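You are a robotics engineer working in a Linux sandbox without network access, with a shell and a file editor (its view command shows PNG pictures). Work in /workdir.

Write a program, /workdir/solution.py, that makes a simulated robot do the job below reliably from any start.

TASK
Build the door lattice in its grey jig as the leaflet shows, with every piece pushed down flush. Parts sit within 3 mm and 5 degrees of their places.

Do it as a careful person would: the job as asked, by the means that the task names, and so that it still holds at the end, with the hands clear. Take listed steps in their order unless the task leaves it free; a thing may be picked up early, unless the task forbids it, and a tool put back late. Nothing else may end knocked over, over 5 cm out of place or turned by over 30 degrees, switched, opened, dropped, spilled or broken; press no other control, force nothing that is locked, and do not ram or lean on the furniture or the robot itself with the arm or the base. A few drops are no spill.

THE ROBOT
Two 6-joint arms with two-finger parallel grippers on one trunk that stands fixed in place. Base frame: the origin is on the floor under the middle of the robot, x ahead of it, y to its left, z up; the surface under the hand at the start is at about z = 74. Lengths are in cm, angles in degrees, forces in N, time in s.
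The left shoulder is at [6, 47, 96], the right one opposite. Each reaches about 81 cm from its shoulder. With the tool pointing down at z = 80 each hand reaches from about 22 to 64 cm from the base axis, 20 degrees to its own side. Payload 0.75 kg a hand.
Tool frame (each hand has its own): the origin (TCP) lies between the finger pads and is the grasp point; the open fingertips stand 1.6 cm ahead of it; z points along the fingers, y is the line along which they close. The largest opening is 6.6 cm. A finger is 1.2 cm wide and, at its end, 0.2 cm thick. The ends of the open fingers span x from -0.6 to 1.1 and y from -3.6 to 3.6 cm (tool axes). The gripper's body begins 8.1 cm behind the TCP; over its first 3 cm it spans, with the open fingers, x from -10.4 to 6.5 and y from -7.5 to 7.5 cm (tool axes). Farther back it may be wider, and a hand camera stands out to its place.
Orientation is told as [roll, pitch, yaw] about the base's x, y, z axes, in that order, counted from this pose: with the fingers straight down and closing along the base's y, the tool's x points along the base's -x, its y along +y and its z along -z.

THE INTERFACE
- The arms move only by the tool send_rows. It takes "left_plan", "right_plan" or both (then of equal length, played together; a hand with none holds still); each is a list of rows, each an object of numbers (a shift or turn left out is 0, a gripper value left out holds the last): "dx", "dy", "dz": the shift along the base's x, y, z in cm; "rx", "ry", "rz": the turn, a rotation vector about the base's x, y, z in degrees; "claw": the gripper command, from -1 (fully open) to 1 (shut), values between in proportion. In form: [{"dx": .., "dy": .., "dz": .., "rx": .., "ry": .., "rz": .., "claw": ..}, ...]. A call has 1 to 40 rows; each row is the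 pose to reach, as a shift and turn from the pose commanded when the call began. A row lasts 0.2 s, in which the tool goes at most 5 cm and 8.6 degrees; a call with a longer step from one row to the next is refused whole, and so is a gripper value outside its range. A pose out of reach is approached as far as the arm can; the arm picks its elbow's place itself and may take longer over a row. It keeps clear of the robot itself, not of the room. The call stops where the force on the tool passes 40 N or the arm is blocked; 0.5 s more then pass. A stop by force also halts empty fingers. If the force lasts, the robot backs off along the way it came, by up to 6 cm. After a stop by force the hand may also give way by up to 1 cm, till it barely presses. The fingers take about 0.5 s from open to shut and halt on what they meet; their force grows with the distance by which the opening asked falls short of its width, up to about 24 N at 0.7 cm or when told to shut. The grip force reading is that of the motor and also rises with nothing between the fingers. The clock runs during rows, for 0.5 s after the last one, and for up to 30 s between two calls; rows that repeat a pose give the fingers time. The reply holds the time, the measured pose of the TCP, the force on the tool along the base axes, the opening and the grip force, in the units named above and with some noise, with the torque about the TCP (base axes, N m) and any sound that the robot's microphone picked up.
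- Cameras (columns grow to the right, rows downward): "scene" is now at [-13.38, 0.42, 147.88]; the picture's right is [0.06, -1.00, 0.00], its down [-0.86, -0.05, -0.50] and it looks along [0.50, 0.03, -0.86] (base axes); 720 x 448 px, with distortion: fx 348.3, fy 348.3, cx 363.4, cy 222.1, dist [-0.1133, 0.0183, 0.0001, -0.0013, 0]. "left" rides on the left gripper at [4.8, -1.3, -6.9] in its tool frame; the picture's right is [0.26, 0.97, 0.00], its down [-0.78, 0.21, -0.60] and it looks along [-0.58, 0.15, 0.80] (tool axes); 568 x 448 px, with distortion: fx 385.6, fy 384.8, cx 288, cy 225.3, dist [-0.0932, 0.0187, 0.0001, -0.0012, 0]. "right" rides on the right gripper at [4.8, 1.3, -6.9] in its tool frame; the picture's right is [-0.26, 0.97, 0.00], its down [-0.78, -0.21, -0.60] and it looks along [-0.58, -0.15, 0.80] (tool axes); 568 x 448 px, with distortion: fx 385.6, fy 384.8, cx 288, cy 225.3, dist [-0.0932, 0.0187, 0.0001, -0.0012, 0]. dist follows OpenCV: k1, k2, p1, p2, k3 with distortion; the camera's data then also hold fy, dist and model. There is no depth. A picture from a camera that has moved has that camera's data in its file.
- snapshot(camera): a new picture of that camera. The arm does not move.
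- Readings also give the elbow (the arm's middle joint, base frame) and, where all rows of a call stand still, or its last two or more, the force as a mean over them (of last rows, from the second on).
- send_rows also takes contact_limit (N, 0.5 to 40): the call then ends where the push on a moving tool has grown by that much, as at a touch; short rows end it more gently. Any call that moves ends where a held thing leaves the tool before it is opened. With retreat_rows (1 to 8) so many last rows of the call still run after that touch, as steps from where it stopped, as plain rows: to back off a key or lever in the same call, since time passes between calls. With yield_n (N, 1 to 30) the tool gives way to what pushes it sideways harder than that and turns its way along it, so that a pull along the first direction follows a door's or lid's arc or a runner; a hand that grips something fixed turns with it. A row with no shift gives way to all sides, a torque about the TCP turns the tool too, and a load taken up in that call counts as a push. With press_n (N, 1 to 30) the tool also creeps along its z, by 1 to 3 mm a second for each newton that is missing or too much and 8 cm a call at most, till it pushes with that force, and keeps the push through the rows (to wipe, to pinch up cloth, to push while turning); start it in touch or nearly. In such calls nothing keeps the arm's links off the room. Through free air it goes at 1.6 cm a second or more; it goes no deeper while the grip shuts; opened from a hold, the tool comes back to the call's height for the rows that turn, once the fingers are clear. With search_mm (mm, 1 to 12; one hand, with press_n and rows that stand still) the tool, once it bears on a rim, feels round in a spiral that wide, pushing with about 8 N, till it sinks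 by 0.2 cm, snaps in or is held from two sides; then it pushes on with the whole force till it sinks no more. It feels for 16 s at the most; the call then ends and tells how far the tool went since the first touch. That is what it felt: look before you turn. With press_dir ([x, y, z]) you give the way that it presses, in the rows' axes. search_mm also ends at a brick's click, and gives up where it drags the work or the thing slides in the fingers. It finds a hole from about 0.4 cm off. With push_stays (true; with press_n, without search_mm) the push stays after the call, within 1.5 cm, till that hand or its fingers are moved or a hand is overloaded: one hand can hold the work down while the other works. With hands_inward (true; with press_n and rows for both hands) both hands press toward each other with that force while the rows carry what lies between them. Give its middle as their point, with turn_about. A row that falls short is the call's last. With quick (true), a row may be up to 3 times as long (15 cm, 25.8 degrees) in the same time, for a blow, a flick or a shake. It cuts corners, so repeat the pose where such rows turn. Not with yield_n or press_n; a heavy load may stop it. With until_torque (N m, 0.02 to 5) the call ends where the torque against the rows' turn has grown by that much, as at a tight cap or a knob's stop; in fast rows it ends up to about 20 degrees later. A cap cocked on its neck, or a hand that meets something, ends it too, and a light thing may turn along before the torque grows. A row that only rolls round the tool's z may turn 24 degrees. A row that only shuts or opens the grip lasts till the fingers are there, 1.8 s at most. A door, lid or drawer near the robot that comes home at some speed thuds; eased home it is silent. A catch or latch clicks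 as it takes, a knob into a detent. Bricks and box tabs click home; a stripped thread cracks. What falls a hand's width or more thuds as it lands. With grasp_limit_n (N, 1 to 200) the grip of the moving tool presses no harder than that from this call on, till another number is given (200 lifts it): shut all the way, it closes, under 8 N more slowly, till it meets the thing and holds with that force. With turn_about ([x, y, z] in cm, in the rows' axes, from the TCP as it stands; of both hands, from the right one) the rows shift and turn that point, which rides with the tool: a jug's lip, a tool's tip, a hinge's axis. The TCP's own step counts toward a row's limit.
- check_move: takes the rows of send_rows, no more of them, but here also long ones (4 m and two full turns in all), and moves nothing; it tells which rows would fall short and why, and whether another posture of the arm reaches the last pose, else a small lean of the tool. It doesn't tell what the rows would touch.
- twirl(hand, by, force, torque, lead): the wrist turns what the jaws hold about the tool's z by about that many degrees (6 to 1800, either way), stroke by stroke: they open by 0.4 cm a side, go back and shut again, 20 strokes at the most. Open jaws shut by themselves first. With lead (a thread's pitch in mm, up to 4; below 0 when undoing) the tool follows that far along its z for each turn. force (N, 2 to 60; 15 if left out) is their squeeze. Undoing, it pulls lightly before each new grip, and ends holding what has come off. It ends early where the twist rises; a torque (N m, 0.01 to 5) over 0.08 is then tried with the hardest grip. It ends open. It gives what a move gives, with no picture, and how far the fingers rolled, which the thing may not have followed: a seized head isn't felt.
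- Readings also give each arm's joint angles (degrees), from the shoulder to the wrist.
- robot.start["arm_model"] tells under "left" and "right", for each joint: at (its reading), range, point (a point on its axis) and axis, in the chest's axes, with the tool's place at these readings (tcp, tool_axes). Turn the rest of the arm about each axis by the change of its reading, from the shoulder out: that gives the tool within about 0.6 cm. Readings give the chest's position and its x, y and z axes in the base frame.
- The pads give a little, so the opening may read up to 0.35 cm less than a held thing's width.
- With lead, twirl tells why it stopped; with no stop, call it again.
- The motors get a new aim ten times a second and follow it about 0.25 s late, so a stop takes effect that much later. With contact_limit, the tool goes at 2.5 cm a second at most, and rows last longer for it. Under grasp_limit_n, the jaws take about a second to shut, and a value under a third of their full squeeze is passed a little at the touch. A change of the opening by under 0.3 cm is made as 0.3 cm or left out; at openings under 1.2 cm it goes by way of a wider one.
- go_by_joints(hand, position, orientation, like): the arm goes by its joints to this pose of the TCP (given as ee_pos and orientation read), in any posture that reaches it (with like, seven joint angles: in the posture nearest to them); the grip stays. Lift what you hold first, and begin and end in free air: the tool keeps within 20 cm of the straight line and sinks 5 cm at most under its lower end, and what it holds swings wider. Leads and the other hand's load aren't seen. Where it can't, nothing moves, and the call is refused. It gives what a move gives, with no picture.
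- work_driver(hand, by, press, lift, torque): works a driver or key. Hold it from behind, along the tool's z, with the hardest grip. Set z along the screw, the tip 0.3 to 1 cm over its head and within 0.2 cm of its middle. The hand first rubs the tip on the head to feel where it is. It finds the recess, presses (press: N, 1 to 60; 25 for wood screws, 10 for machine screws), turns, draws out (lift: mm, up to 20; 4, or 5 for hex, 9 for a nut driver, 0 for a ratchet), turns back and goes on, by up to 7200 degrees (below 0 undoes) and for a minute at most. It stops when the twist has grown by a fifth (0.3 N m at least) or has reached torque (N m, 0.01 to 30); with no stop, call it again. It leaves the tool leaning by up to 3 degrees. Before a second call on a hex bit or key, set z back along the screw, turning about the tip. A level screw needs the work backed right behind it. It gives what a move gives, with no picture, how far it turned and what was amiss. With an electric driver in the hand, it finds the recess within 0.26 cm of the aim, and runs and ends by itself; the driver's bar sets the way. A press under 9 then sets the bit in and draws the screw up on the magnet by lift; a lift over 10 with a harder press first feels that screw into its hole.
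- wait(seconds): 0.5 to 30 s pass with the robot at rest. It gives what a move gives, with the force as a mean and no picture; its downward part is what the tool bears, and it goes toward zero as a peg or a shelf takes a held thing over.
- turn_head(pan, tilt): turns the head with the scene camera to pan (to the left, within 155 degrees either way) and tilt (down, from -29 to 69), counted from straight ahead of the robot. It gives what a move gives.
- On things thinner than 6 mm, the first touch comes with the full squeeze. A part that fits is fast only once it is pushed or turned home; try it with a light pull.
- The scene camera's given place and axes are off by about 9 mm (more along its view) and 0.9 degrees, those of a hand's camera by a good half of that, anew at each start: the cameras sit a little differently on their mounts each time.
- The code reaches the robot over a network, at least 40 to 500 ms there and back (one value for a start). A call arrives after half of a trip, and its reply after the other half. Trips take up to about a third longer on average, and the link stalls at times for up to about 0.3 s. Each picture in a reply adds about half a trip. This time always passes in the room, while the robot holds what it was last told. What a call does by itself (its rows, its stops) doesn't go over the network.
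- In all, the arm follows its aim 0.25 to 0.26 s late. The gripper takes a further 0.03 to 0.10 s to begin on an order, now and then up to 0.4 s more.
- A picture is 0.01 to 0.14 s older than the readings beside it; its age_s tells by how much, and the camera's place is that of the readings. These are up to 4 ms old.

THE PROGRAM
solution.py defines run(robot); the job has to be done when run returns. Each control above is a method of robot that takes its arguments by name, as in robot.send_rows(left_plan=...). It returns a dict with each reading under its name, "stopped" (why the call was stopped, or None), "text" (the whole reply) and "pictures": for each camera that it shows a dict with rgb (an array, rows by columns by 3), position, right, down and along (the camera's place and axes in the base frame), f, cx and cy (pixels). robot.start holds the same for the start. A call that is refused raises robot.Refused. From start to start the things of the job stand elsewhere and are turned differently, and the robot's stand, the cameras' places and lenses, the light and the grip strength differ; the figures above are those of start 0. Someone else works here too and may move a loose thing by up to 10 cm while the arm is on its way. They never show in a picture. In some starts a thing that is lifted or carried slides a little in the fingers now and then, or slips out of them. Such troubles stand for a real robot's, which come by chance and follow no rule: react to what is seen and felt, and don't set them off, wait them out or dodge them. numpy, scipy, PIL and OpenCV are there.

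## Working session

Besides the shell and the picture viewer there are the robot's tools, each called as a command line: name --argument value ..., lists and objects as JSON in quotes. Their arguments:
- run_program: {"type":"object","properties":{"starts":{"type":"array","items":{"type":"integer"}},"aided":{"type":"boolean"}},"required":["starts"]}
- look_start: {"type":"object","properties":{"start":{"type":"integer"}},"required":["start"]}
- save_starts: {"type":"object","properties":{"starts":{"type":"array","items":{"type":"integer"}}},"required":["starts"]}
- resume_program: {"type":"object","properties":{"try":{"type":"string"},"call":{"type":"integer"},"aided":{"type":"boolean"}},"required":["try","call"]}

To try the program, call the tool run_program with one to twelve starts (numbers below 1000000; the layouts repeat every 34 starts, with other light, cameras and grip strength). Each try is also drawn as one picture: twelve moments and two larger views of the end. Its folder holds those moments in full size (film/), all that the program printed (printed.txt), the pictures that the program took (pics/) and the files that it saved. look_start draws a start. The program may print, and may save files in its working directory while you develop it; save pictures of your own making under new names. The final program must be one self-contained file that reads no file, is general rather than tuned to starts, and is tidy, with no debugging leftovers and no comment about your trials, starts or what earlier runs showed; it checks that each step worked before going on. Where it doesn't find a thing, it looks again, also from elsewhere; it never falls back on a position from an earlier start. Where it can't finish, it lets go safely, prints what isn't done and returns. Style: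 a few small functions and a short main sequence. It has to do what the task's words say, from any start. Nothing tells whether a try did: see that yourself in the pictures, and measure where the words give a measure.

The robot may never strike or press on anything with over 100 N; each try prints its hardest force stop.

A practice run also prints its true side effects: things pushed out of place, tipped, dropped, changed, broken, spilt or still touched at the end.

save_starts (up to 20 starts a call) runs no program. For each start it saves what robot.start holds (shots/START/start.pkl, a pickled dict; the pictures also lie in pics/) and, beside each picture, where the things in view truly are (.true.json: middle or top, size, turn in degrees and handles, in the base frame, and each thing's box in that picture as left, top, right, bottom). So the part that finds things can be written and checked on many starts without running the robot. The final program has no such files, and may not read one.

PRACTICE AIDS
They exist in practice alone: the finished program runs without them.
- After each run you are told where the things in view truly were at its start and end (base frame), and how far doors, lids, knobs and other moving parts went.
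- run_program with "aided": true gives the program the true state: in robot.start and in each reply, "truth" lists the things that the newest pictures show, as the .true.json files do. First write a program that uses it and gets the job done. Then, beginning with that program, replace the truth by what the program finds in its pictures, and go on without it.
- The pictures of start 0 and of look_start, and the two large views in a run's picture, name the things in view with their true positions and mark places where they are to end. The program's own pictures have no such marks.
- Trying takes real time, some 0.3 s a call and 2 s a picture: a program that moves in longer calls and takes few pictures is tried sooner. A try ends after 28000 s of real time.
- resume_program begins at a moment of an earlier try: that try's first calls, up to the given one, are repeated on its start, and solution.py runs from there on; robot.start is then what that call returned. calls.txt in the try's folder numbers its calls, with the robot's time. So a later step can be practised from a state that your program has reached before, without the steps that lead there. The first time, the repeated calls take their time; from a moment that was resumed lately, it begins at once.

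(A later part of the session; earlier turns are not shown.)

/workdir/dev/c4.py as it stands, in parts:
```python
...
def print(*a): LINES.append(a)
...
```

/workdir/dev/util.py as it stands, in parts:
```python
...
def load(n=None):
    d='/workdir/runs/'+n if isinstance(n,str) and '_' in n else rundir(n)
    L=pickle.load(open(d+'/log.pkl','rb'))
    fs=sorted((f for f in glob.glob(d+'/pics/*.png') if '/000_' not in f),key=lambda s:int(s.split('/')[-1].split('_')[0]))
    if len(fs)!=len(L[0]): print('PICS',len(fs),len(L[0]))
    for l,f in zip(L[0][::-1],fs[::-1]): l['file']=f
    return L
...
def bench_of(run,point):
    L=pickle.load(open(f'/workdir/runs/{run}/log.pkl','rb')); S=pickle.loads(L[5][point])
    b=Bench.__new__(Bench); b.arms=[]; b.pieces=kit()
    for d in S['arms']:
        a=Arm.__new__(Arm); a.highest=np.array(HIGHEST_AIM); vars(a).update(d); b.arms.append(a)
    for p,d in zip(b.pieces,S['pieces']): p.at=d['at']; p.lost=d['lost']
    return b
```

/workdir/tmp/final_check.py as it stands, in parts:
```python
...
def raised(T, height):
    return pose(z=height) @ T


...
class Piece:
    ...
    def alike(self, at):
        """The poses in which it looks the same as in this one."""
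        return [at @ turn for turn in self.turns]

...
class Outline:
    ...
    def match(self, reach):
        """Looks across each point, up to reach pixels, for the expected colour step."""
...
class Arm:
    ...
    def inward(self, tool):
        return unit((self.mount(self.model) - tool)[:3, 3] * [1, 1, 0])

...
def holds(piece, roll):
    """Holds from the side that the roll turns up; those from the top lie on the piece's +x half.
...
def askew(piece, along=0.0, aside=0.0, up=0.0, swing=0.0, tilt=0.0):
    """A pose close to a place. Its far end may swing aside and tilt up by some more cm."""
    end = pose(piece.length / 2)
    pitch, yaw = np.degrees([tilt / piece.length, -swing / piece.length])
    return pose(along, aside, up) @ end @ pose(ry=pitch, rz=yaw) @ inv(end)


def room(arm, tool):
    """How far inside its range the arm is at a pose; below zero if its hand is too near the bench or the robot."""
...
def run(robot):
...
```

View /workdir/tmp/s.png

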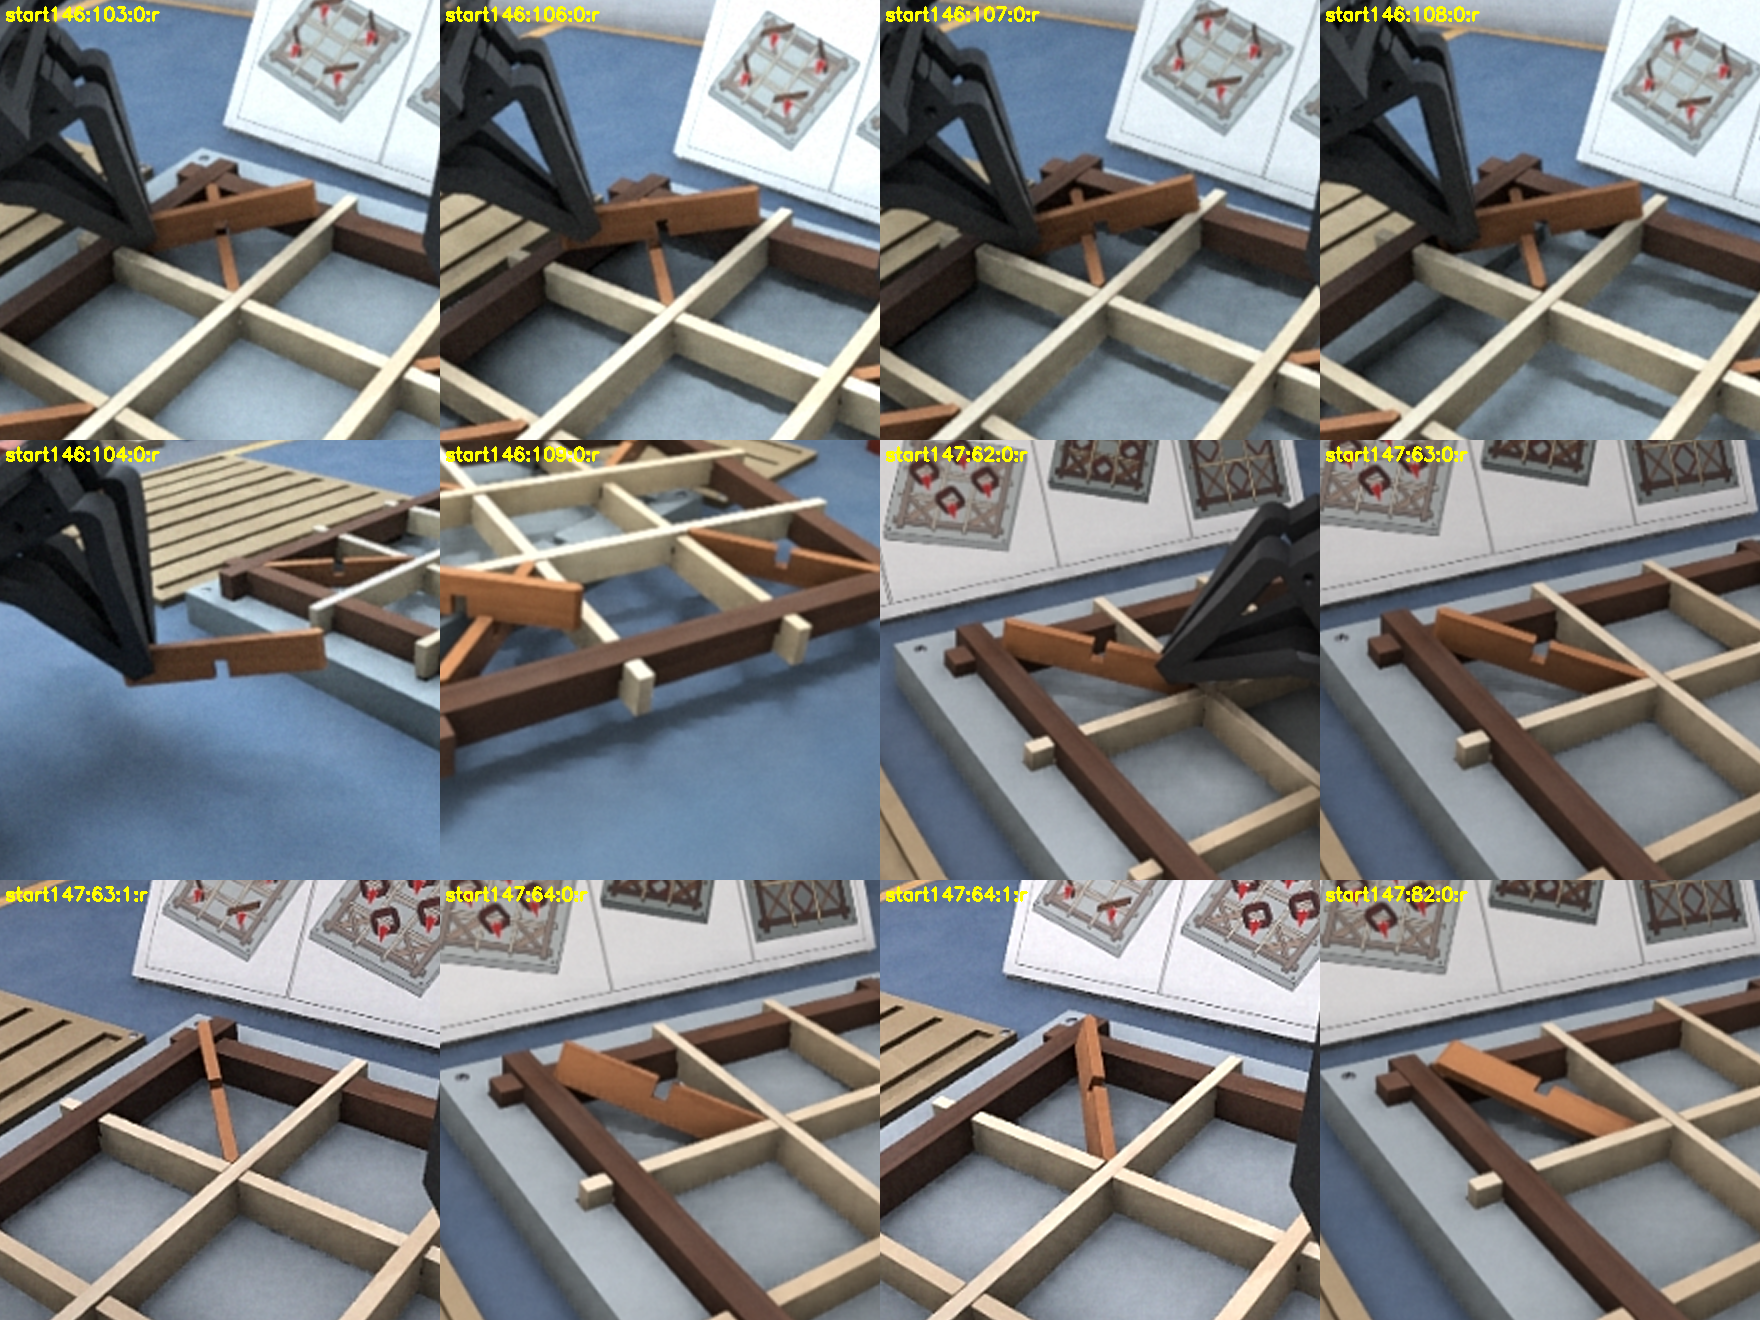

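```bash
cd /workdir && cat > dev/v5.py <<'EOF'
# v5.py runs : first insertions of strips, by hold
import sys,re,glob,numpy as np
from scipy.spatial.transform import Rotation as R
from collections import defaultdict
out=defaultdict(list)
for pat in sys.argv[2:]:
  for f in sorted(glob.glob(f'/workdir/runs/{pat}*/dbg.txt')):
    L=open(f).read().split('\n'); run=f.split('/')[-2]
    for i,l in enumerate(L):
        m=re.match(r'(strip [%s]) (left|right) \(0, ([\d.]+), \S+ (-?\d+), (\d+)\) \[ ?-?6.6'%sys.argv[1],l)
        if not m: continue
        name=m[1]; ev=''; last=None; gripped=False
        for k in L[i+1:]:
            if re.match(r'(strip|bar|ring) \d (left|right)|POINT \w+ \d done',k) : 
                ev+=' ok' if k.startswith('POINT') else ' AGAIN'; break
            b=[np.array(x.split(),float) for x in re.findall(r'\[([^\]]*)\]',k)] if k.startswith(('    sight','    measure')) else None
            if k.startswith('      gripped'): gripped=True
            if k.startswith('      go'): last=float(k.split()[-1]); 
            if k.startswith('      go along'): ev+='~'
            if gripped and b and name in k and float(k.split()[3])>0.3:
                M=R.from_rotvec(b[1][3:],degrees=True).as_matrix(); ax=M[:,0]
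                if k.startswith('    sight'): ref=ax
                s=np.sign(ax@ref); h=b[1][2]+0.1; d=4.185*ax[2]*s
                if h<2.2: ev+=f' {k.split()[0][0].upper()}{h+d:.1f}/{h-d:.1f}'
            if k.startswith('   push'): ev+=' P'
            if k.startswith('RISEN'): break
        out[name,m[2],float(m[3])].append(f'{run[:3]}_{run[9:]} l{m[5]}{ev[:90]}')
for k,v in sorted(out.items()):
    print(k,len(v)); [print('   ',x) for x in v]
EOF
python3 dev/v5.py 15 055 059 061
```

```text
('strip 1', 'left', 2.2) 3
    059_119 l41~ S1.1/1.1 M1.0/1.0 P M1.1/-0.0 P M0.6/0.2 P M-0.0/0.2 P M0.0/-0.0 ok
    061_147 l44 AGAIN
    061_147 l47
('strip 1', 'right', 2.7) 30
    055_102 l47 S1.2/1.4 M1.2/1.4 P M0.8/-0.0 P M-0.0/0.2 P M0.0/-0.0 ok
    055_105 l47 S1.1/1.4 M1.1/1.4 P M0.0/0.0 ok
    055_106 l47 S1.2/1.4 M1.1/1.4 P M0.6/-0.0 P M0.3/0.0 P M-0.0/0.0 ok
    055_107 l47 S1.2/1.3 M1.2/1.4 P M0.0/0.0 ok
    055_110 l47 S1.3/1.5 S1.3/1.4 M1.2/1.4 P M1.2/0.1 P M-0.0/0.4 P M0.1/0.0 ok
    055_111 l47~ S1.2/1.4 M1.2/1.4 P M1.3/0.1 P M-0.0/0.6 P M0.1/-0.0 ok
    055_114 l47 S1.2/1.3 M1.2/1.4 P M0.9/0.2 P M0.3/0.3 P M0.3/-0.0 P M-0.0/0.1 ok
    055_73 l47 S1.1/1.4 M1.0/1.4 P M1.2/0.3 P M-0.0/0.6 P M0.1/-0.0 ok
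    059_116 l44 S0.9/1.6 M0.1/1.5 P M-0.0/1.5 P M0.2/0.4 P M0.1/0.0 ok
    059_117 l47~ S1.1/1.4 M1.1/1.4 P M1.0/0.4 P M-0.0/0.5 P M0.1/-0.0 ok
    059_136 l47~ S1.1/1.6~ S1.2/1.4 M1.2/1.4 P M1.1/0.1 P M-0.0/0.3 P M0.1/-0.0 ok
    059_137 l47 S1.2/1.4 M1.2/1.4 P M1.1/0.4 P M0.5/0.6 P M0.5/-0.0 P M0.0/0.2 ok
    059_138 l47 S1.1/1.4 M1.1/1.4 P M-0.0/-0.0 ok
    059_139 l47 S1.2/1.6 M0.3/1.4 P M0.6/-0.0 P M-0.0/0.2 ok
    059_140 l47 S1.1/1.5 M1.1/1.4 P M1.0/0.3 P M-0.0/0.5 P M0.1/-0.0 ok
    059_141 l47 S1.2/1.5 M1.2/1.4 P M0.5/0.3 P M0.0/0.4 P M0.1/0.0 ok
    059_143 l47 S1.1/1.5 M0.1/1.0 P M0.3/0.0 P M-0.0/0.0 ok
    059_144 l47 S1.2/1.4 M1.2/1.4 P M1.2/0.2 P M-0.0/0.5 P M0.1/0.0 ok
    061_116 l44 S1.2/1.4 M1.2/1.4 P M0.7/0.1 P M0.0/0.2 P M0.0/0.0 ok
    061_136 l47~ S1.2/1.4 M1.1/1.5 P M-0.0/0.0 ok
    061_141 l44~~ S1.2/1.4 M1.2/1.4 P M1.0/0.0 P M0.0/0.1 ok
    061_142 l47 S1.2/1.4 M1.2/1.4 P M1.3/-0.0 P M-0.0/0.3 P M-0.0/0.0 ok
    061_145 l47~~ S1.3/1.3 M1.3/1.4 P M-0.0/-0.0 ok
    061_146 l44 S1.1/1.5 M0.4/1.4 P M0.4/0.7 P M0.3/-0.0 P M-0.0/0.1 ok
    061_147 l47 S1.1/1.6 M0.1/1.5 P M-0.2/1.4 AGAIN
    061_148 l47 S1.0/1.4 M1.0/1.4 P M1.2/0.1 P M-0.1/0.5 P M0.1/-0.0 ok
    061_149 l47~ S1.2/1.4 M1.1/1.4 P M1.0/0.3 P M-0.0/0.5 P M0.1/0.0 ok
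    061_150 l44~ S1.2/1.4 M1.2/1.4 P M0.3/-0.0 P M0.0/0.1 ok
    061_151 l47~ S0.9/1.7~~~~ S1.6/1.6 S1.2/1.5 M1.2/1.4 P M-0.0/-0.0 ok
    061_152 l47 S1.3/1.4 M1.2/1.5 P M0.0/0.0 ok
('strip 5', 'left', 2.0) 6
    055_111 l30~~ S1.0/1.4 M1.0/1.3 P M0.0/0.0 ok
    059_116 l34~ S1.1/1.5 M1.1/1.5 M1.0/1.5 M1.1/1.5 M1.1/1.5 M1.1/1.5 M1.1/1.5 AGAIN
    059_116 l38 S1.0/1.7 M0.6/1.3 M0.6/1.3 M0.6/1.3 M0.6/1.3 M0.6/1.3 M0.6/1.3 AGAIN
    059_141 l34~~~~ S1.3/1.5 M1.4/1.6 AGAIN
    061_116 l30~ S1.3/1.3 M1.3/1.3 P M0.1/0.0 ok
    061_150 l30~ S1.3/1.3 M1.2/1.4 P M0.0/0.1 ok
('strip 5', 'left', 2.7) 32
    055_102 l30~~ S1.3/1.3 M1.3/1.3 P M0.0/-0.0 ok
    055_105 l30 S1.2/1.5 M1.2/1.5 P M0.0/0.0 ok
    055_106 l30~~~~ S1.2/1.5 M1.2/1.5 P M0.8/1.0 P M0.9/0.1 P M0.1/0.5 P M0.2/0.0 P M0.0/0.1 ok
    055_107 l30~ S1.3/1.3 M1.2/1.3 P M0.0/-0.0 ok
    055_110 l30~ S1.3/1.3 M1.3/1.3 P M0.0/-0.0 ok
    055_114 l30 S1.3/1.4 M1.2/1.5 P M0.0/1.6 P M0.0/1.5 P M0.0/-0.0 ok
    055_73 l30~~~~ S1.4/1.5 M1.3/1.5 P M0.1/0.2 M0.1/0.2 M0.1/0.2 M0.1/0.2 M0.1/0.2 M0.1/0.2 ok
    059_116 l34~ S1.1/1.5 M1.1/1.5 M1.1/1.5 M1.1/1.5 M1.1/1.5 M1.1/1.5 M1.1/1.5 AGAIN
    059_116 l34 S0.9/1.1 M0.8/1.0 P M0.1/0.1 ok
    059_117 l30~~~ S1.3/1.5 M1.3/1.5 P M0.0/0.0 ok
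    059_119 l34~ S1.2/1.4 M1.2/1.4 P M0.0/-0.0 ok
    059_136 l30~~~ S1.3/1.3 M1.3/1.3 P M-0.0/-0.0 ok
    059_137 l30~ S1.2/1.5 M1.2/1.5 P M0.0/0.0 ok
    059_138 l30~~~ S1.3/1.4 M1.2/1.4 P M0.0/0.0 ok
    059_139 l34~ S1.2/1.4 M1.1/1.4 P M0.0/0.0 ok
    059_140 l30~~~ S1.0/1.5 M1.0/1.5 P M0.6/0.1 P M0.0/0.3 P M0.1/0.0 ok
    059_141 l30~~~~ S1.3/1.6~~~~ S1.4/1.6~~~~ S1.4/1.7 AGAIN
    059_141 l30 AGAIN
    059_141 l34~ S1.1/1.8 M1.0/1.8 P M0.2/0.0 P M0.1/0.1 ok
    059_143 l30~~ S1.0/1.6 M1.0/1.6 P M0.2/0.0 ok
    059_144 l30~~ S1.2/1.4 M1.2/1.4 P M0.0/0.0 ok
    061_116 l30 S1.2/1.7 AGAIN
    061_136 l30~~ S1.3/1.4 M1.3/1.4 P M-0.0/-0.0 ok
    061_141 l30~~~~ S1.3/1.5 M1.2/1.6 P M0.1/1.5 P M0.1/0.0 ok
    061_142 l30~~ S1.2/1.5 M1.2/1.5 P M0.0/0.0 ok
    061_145 l30~ S1.2/1.6 M1.1/1.6 P M0.2/1.5 P M0.2/1.5 P M0.1/-0.0 ok
    061_146 l30~~~ S1.0/1.9 AGAIN
    061_146 l30~~~~ M0.7/-1.3 AGAIN
    061_148 l30~~ S1.3/1.5 M1.2/1.5 P M-0.0/-0.0 ok
    061_149 l30 S1.2/1.4 M1.1/1.5 P M-0.0/1.6 P M-0.0/1.3 P M0.0/-0.0 ok
    061_151 l30 S1.1/1.5 M1.1/1.4 P M0.0/-0.0 ok
    061_152 l30~~ S1.2/1.4 M1.2/1.4 P M0.0/1.5 P M0.0/0.0 ok
```

```bash
cd /workdir && cat > dev/v6.py <<'EOF'
exec(open('/workdir/dev/util.py').read())
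L=pickle.load(open(f'/workdir/runs/{sys.argv[1]}/log.pkl','rb'))
for m in L[1]:
    if int(sys.argv[2])<=m['n']<=int(sys.argv[3]):
        r=m['r']; print(m['n'],m['name'][:4],np.array(r['left_ee_pos']),np.array(r['left_wrist_force']),r['left_grip_width'],'|',np.array(r['right_ee_pos']),np.array(r['right_wrist_force']),r['right_grip_width'])
EOF
python3 dev/v6.py 061_start146 1218 1246; echo; python3 dev/v6.py 061_start146 1284 1304; grep -c "hold down" runs/06[1]*/dbg.txt
```

```text
1218 send [60.24  5.76 77.95] [10.5 -8.1  0.3] 0.39 | [47.73 -9.08 90.02] [-2.5 -1.  -0.4] 6.61
1219 send [60.25  5.74 77.94] [-17.2  12.9   6.6] 0.39 | [47.72 -9.08 90.02] [-1.6 -1.4  1.1] 6.61
1220 send [60.25  5.75 77.94] [-15.5  12.1   6.8] 0.39 | [47.72 -9.08 90.02] [-1.6 -1.2  0.8] 6.61
1222 send [60.25  5.74 77.94] [-14.9  12.5   5.9] 0.39 | [47.72 -9.07 90.01] [-1.  -1.1  0.9] 6.61
1224 send [60.18  5.88 79.01] [-0.2 -0.1  1.2] 0.39 | [47.72 -9.07 90.  ] [-1.4 -2.1  0.7] 6.61
1225 send [60.17  5.89 79.06] [-6.1  3.6  1. ] 0.39 | [47.72 -9.06 89.99] [-1.8 -0.8  0.5] 6.61
1226 send [60.16  5.91 79.02] [ 12.1 -10.7   2.1] 0.39 | [47.69 -9.07 89.96] [-0.9 -1.1  0.8] 6.61
1227 send [60.12  6.17 78.87] [-2.1  0.3  6.9] 0.39 | [47.68 -9.06 89.95] [-1.2 -1.3  0.2] 6.61
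1228 send [60.05  6.22 78.8 ] [ 7.6 -5.8 10.2] 0.39 | [47.68 -9.06 89.95] [-0.6 -1.2 -0.2] 6.61
1229 send [60.09  6.13 79.62] [ 7.1 -5.8 -0.4] 0.39 | [47.68 -9.06 89.94] [-0.7 -0.7 -0.5] 6.61
1230 send [60.08  6.07 80.43] [ 5.1 -3.6 -1.3] 0.39 | [47.68 -9.06 89.93] [-0.3 -1.9  0. ] 6.61
1231 send [60.17  6.55 79.8 ] [ 4.9 -4.   2. ] 0.39 | [47.68 -9.05 89.93] [-1.3 -1.4  0.2] 6.61
1232 send [60.16  6.61 79.73] [ 5.2 -3.6  1.2] 0.39 | [52.99 -4.19 81.97] [-11.7 -12.1   0.5] 0.0
1233 send [60.13  6.67 79.53] [ 1.2 -1.4  1.3] 0.39 | [53.34 -3.89 79.53] [-2.1 -1.6  3.6] 0.0
1234 send [60.13  6.68 79.51] [ 0.7 -0.6  0.8] 0.39 | [53.13 -4.13 79.14] [8.5 9.4 3.9] 0.0
1235 send [60.13  6.69 79.49] [0.2 0.1 0.4] 0.39 | [53.22 -4.22 79.16] [-4.7 -4.9  2.2] 0.0
1236 send [60.13  6.7  79.48] [ 0.3 -1.1  0.1] 0.39 | [53.23 -4.2  79.15] [-8.6 -7.9  2.3] 0.0
1237 send [60.12  6.69 79.48] [ 0.4 -0.6  0.4] 0.39 | [53.55 -4.19 78.81] [-7.5 -9.3  2.7] 0.0
1238 send [60.12  6.69 79.48] [ 0.4 -0.7  1.7] 0.39 | [53.61 -4.22 78.7 ] [-3.2 -5.4  8. ] 0.0
1239 send [60.41  6.38 82.06] [ 1.6 -1.8 -3.1] 0.39 | [53.6  -4.22 78.7 ] [-2.5 -4.2  8.1] 0.0
1240 send [60.44  6.38 82.16] [ 2.3 -1.7 -3.6] 0.39 | [52.25 -4.96 84.4 ] [13.4 11.2 -2.5] 0.0
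1241 send [60.48  6.33 82.29] [ 4.1 -1.7 -3.3] 0.39 | [ 36.6  -38.8   95.95] [ 5.5  2.6 -0.5] 0.0
1242 send [60.62  6.36 84.08] [-3.9  2.  -2.4] 0.39 | [ 36.54 -38.82  95.98] [ 6.7  3.  -0.2] 0.0
1243 go_b [60.47  6.5  83.22] [ 1.5 -0.7  3.1] 0.39 | [ 36.53 -38.83  95.97] [ 5.5  2.5 -0.4] 0.0
1244 send [33.67 -0.98 80.05] [ 0.4 -1.6  2.6] 0.39 | [ 36.47 -38.84  95.94] [6.1 1.7 0.1] 0.0
1245 send [33.64 -0.93 79.96] [ 0.6 -0.7  3.5] 0.39 | [ 24.8  -19.15  88.76] [0.2 2.1 3. ] 6.58
1246 send [33.63 -0.92 79.94] [ 0.4 -0.2  3.3] 0.39 | [ 24.81 -19.14  88.72] [1.3 0.2 3.6] 6.58

1284 send [60.12  5.53 78.62] [-13.9  11.8   0.7] 0.39 | [47.75 -8.93 89.99] [-2.1 -1.   0.8] 6.58
1285 send [60.12  5.52 78.63] [-13.5  10.3   1. ] 0.39 | [47.75 -8.92 89.98] [-1.3 -1.5  0.8] 6.58
1287 send [60.13  5.51 78.64] [-12.3  11.1   0.3] 0.39 | [47.75 -8.92 89.98] [-1.1 -0.8  1.3] 6.58
1289 send [60.15  5.49 78.65] [-11.2   9.    1.1] 0.39 | [52.98 -4.16 81.94] [-10.4 -10.4   0.2] 0.0
1290 send [60.17  5.46 78.66] [-8.2  7.1  1.2] 0.39 | [53.08 -4.23 79.39] [-2.2 -2.3  2.6] 0.0
1291 send [60.17  5.46 78.66] [-7.4  7.5 -0.2] 0.39 | [53.35 -4.06 78.89] [-8.3 -8.8  4. ] 0.0
1292 send [60.13  5.46 78.61] [-8.2  7.1  0.3] 0.39 | [53.39 -4.1  78.77] [11.9 10.1  3.3] 0.0
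1293 send [59.98  5.33 78.56] [-8.3  6.6  0.5] 0.39 | [53.27 -4.32 78.79] [4.  2.5 3. ] 0.0
1294 send [59.78  5.48 78.66] [ 16.6 -13.6  -8.2] 0.39 | [53.14 -4.3  78.76] [4.6 2.6 5.8] 0.0
1295 send [59.97  5.29 79.51] [10.7 -7.9 -4.8] 0.39 | [51.58 -5.33 84.44] [11.3  9.7 -2.6] 0.0
1296 send [60.    5.27 79.59] [ 9.5 -7.  -4.6] 0.39 | [ 36.65 -38.66  95.84] [ 5.7  3.5 -0.9] 0.0
1297 send [59.72  6.32 80.24] [ 4.8 -4.4  0.4] 0.39 | [ 36.55 -38.66  95.82] [5.8 2.8 0. ] 0.0
1298 send [59.68  6.36 80.17] [ 4.2 -3.2  0. ] 0.39 | [47.69 -9.14 90.04] [-6.7 -6.6  0. ] 6.58
1299 send [59.68  6.38 80.14] [ 2.9 -1.7  0.3] 0.39 | [47.79 -9.   89.98] [-7.3 -6.6  0. ] 6.58
1301 send [59.67  6.39 80.12] [ 3.6 -3.1 -0.3] 0.39 | [47.8  -8.98 89.99] [-7.6 -6.4 -1. ] 6.58
1303 send [59.67  6.44 80.02] [ 1.5 -1.1  0.8] 0.39 | [ 36.8  -38.66  95.84] [6.3 3.3 0.2] 6.58
1304 send [34.14 -1.1  80.9 ] [ 2.1 -4.2  0.5] 0.0 | [ 36.72 -38.69  95.89] [ 0.8 -0.3  1.3] 6.58
runs/061_start116/dbg.txt:1
runs/061_start136/dbg.txt:0
runs/061_start141/dbg.txt:0
runs/061_start142/dbg.txt:2
runs/061_start145/dbg.txt:0
runs/061_start146/dbg.txt:2
runs/061_start147/dbg.txt:0
runs/061_start148/dbg.txt:0
runs/061_start149/dbg.txt:0
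runs/061_start150/dbg.txt:0
runs/061_start151/dbg.txt:0
runs/061_start152/dbg.txt:0
```

```bash
cd /workdir && python3 dev/v5.py 234678 055 059 061 | awk '/^\(/{print; next} {if ($0 ~ /AGAIN|1\.[6-9]|0\.[0-4]\/1\.[3-9]|1\.[3-9]\/-?0\.[0-4]/ || $NF!="ok") print}'
```

```text
('strip 2', 'right', 2.2) 36
    055_73 l25 S1.3/1.3 S1.2/1.2 S1.2/1.3 AGAIN
    055_73 l30 S1.2/1.2 S1.2/1.2 S1.2/1.2 AGAIN
    055_73 l25 S2.2/2.1 S1.1/1.1 S1.1/1.1 S1.1/1.1 AGAIN
    059_116 l25~~~~ S1.3/1.5~~~~ S1.7/1.7 AGAIN
    059_116 l25 AGAIN
    061_145 l30~~ S1.3/1.3 M1.3/1.3 P M0.2/1.1 AGAIN
    061_151 l30~ S1.3/1.4 M1.3/1.3 P M1.4/0.2 P M-0.0/0.6 P M0.0/-0.0 ok
    061_152 l25~~~ S1.3/1.3 M1.3/1.2 P M0.2/1.4 P M0.4/0.0 P M0.0/0.1 ok
('strip 3', 'left', 1.0) 30
    055_107 l10~~~ S1.3/1.3 M1.3/1.3 P M0.2/1.3 P M0.2/0.0 P M0.0/0.1 ok
    055_111 l10~~ S1.2/1.3 M1.3/1.3 P M1.4/0.3 P M-0.0/0.7 P M0.1/0.0 ok
    059_136 l10~ S1.3/1.2 M1.3/1.1 P M0.1/1.3 P M-0.0/-0.0 ok
    059_138 l10~ S1.3/1.1 M1.4/1.0 P M-0.0/1.4 P M0.3/-0.0 P M-0.0/0.1 ok
    059_140 l10~~~~ S1.5/1.3 M1.5/0.2 P M-0.0/0.1 ok
    061_116 l10 S0.7/1.7 M-0.0/1.6 P M-0.0/1.5 P M-0.0/1.5 P M0.0/0.0 ok
    061_136 l10~~~~ S1.6/1.5~ S1.3/1.4 M1.3/1.4 P M0.0/-0.0 ok
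    061_150 l10 S1.2/1.6~~~~ S1.2/1.3 M1.2/1.2 P M0.0/-0.0 ok
    061_152 l10 S1.3/1.2 M1.4/1.2 P M0.1/1.3 P M0.4/0.0 P M0.0/0.1 ok
('strip 4', 'right', 1.0) 30
('strip 6', 'right', 0.0) 1
('strip 6', 'right', 1.4) 21
    055_102 l25~~~~ S1.1/1.5 M1.2/1.5 P M0.1/1.5 P M0.1/1.5 P M0.0/-0.0 ok
    055_106 l25~~ S1.1/1.5 M1.1/1.6 P M0.0/0.0 ok
    055_114 l25~~~~ S1.1/1.5 M1.1/1.6 P M0.9/1.5 P M1.0/0.0 P M0.0/0.2 P M0.1/0.0 ok
    059_117 l25~~~ S0.7/1.5 M0.7/1.6 P M0.0/-0.0 ok
    059_119 l25~~~~ S1.2/1.5 M1.2/1.5 P M0.1/1.5 P M0.3/-0.0 P M0.0/0.0 ok
    059_136 l25~~~~ S1.1/1.6 M1.0/1.6 P M1.0/0.2 P M0.0/0.2 P M0.0/0.0 ok
    059_143 l25~~~~ S1.1/1.5 M1.1/1.5 P M1.4/0.1 P M0.0/0.5 P M0.2/-0.0 P M0.0/0.1 ok
    059_144 l25~~ S1.2/1.5 M1.2/1.5 P M0.1/1.5 P M0.5/-0.0 P M-0.0/0.1 ok
    061_142 l25~~~~ S1.2/1.5 M1.1/1.6 P M0.4/1.5 P M0.4/0.0 P M0.0/0.0 ok
    061_145 l25~~~~ S1.0/1.5 M1.0/1.5 P M1.3/0.3 P M0.0/1.1 P M0.2/0.0 P M0.0/0.1 ok
    061_149 l25~~~~ S1.1/1.6 M1.1/1.6 P M0.3/1.5 P M0.0/0.0 ok
('strip 6', 'right', 2.0) 7
    059_116 l20 S0.8/1.5 M0.7/1.6 P M0.0/0.0 ok
    061_152 l20~ S1.1/1.6 S1.2/1.2 M1.2/1.3 P M0.0/0.0 ok
('strip 7', 'right', 0.0) 27
    055_105 l25~~~~ S1.7/1.3~~~~ S1.6/1.0 M1.5/0.9 P M0.2/1.1 P M0.6/-0.0 P M0.0/0.1 ok
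    055_110 l25~~~~ S1.6/1.6~~~~ S1.5/1.2 M1.5/1.1 P M0.0/0.0 ok
    055_114 l25~~~~ S1.1/1.5 M1.1/1.6 P M0.5/0.0 P M0.0/0.1 ok
    055_73 l25~ S1.5/1.1 M1.5/1.1 P M0.1/1.3 P M0.4/-0.0 P M0.0/0.0 ok
    059_116 l20~~~~ S1.7/1.4~~~~ S1.7/2.1~~~~ S1.6/1.2 M1.6/0.8 P M1.5/0.4 P M-0.1/0.7 P M0.0/0.0 ok
    059_136 l25~~~ S1.5/1.4~~~~ S1.4/1.3 AGAIN
    059_136 l25 AGAIN
    059_140 l25~~~~ S1.5/1.3~~~~ S1.5/1.4 M1.6/1.3 AGAIN
    059_140 l25~~~~ S1.2/1.5 M1.2/1.5 P M0.5/1.5 AGAIN
    059_144 l25~~~~ S1.7/1.3 S1.8/0.8~~~~ S1.6/1.7 AGAIN
    061_116 l20 AGAIN
('strip 7', 'right', 1.4) 7
    055_73 l20~ S0.9/1.7 M0.9/1.6 AGAIN
    059_140 l20 S0.4/1.5 M0.4/1.5 P M1.0/-0.0 P M-0.0/0.5 P M0.1/0.0 ok
('strip 7', 'right', 2.0) 1
('strip 8', 'right', 0.0) 29
    055_106 l0~~~~ S1.4/1.3 M1.6/1.3 AGAIN
    055_106 l0~~~~ S1.7/1.4~ S1.4/1.4 M1.4/1.4 P M-0.0/-0.0 ok
    059_117 l0~~~ S1.1/1.3~~~~ S1.3/1.6~~~ S1.2/1.3 M1.2/1.4 P M0.0/0.1 ok
    061_142 l10~~~~ S1.5/1.2 M1.5/1.3 P M1.3/0.2 AGAIN
    061_145 l0~~~~ S1.3/1.4 M1.3/1.4 P M0.4/1.3 P M0.9/0.1 P M0.0/0.4 P M0.2/0.0 P M0.0/0.0 ok
('strip 8', 'right', 1.4) 1
    061_142 l0 S1.1/1.0 M1.0/0.9 P M0.0/0.0
```

```bash
cd /workdir && cat > dev/v7.py <<'EOF'
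exec(open('/workdir/dev/util.py').read())
import os
for r in sorted(os.listdir('/workdir/runs')):
    if r[:3] in('061','059'):
        try: b=bench_of(r,'bar 8 done')
        except Exception as e: continue
        row=[]
        for i,arm,leans in((8,b.arms[1],(44,47,50)),(12,b.arms[0],(30,34,38))):
            p=b.pieces[i]
            for lean in leans:
                h=[h for h in holds(p,0) if h.key==(0,2.7,0.0,180,lean)][0]
                g=min(p.alike(p.place),key=lambda g:(g@h.tool)[:3,2]@arm.inward(g))
                ok=[t for t in np.arange(0,-1.3,-0.1) if room(arm,raised(g,0.8)@askew(p,tilt=t)@h.tool)>0]
                row.append(f'{lean}:{min(ok):.1f}' if ok else f'{lean}: -- ')
        print(r,*row)
EOF
python3 dev/v7.py
```

```text
059_start116 44:-0.4 47:-0.8 50:-1.2 30:-0.2 34:-0.8 38:-1.2
059_start117 44: --  47:-0.3 50:-0.7 30:-0.6 34:-1.1 38:-1.2
059_start119 44: --  47: --  50: --  30:-0.2 34:-0.8 38:-1.2
059_start136 44:-0.1 47:-0.5 50:-1.0 30:-0.6 34:-1.2 38:-1.2
059_start137 44:-0.1 47:-0.5 50:-1.0 30:-0.7 34:-1.2 38:-1.2
059_start138 44: --  47:-0.3 50:-0.7 30:-0.7 34:-1.2 38:-1.2
059_start139 44:-0.2 47:-0.6 50:-1.1 30:-0.2 34:-0.8 38:-1.2
059_start140 44:-0.2 47:-0.6 50:-1.0 30:-0.5 34:-1.1 38:-1.2
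059_start141 44:-0.2 47:-0.7 50:-1.1 30:-0.3 34:-0.9 38:-1.2
059_start143 44:-0.3 47:-0.7 50:-1.1 30:-0.6 34:-1.2 38:-1.2
059_start144 44:-0.2 47:-0.6 50:-1.1 30:-0.5 34:-1.1 38:-1.2
061_start116 44:-0.4 47:-0.9 50:-1.2 30:-0.6 34:-1.2 38:-1.2
061_start136 44:-0.1 47:-0.5 50:-1.0 30:-0.6 34:-1.2 38:-1.2
061_start141 44:-0.3 47:-0.7 50:-1.2 30:-0.3 34:-0.9 38:-1.2
061_start142 44: --  47:-0.1 50:-0.5 30:-0.4 34:-1.0 38:-1.2
061_start145 44: --  47:-0.4 50:-0.8 30:-0.6 34:-1.2 38:-1.2
061_start146 44:-0.4 47:-0.8 50:-1.2 30:-0.4 34:-1.0 38:-1.2
061_start147 44: --  47:-0.2 50:-0.6 30:-0.2 34:-0.8 38:-1.2
061_start148 44:-0.2 47:-0.7 50:-1.1 30:-0.5 34:-1.1 38:-1.2
061_start149 44:-0.2 47:-0.6 50:-1.1 30:-0.7 34:-1.2 38:-1.2
061_start150 44:-0.3 47:-0.8 50:-1.2 30:-0.7 34:-1.2 38:-1.2
061_start151 44: --  47:-0.4 50:-0.8 30:-0.5 34:-1.1 38:-1.2
061_start152 44:-0.2 47:-0.7 50:-1.1 30:-0.6 34:-1.2 38:-1.2
```

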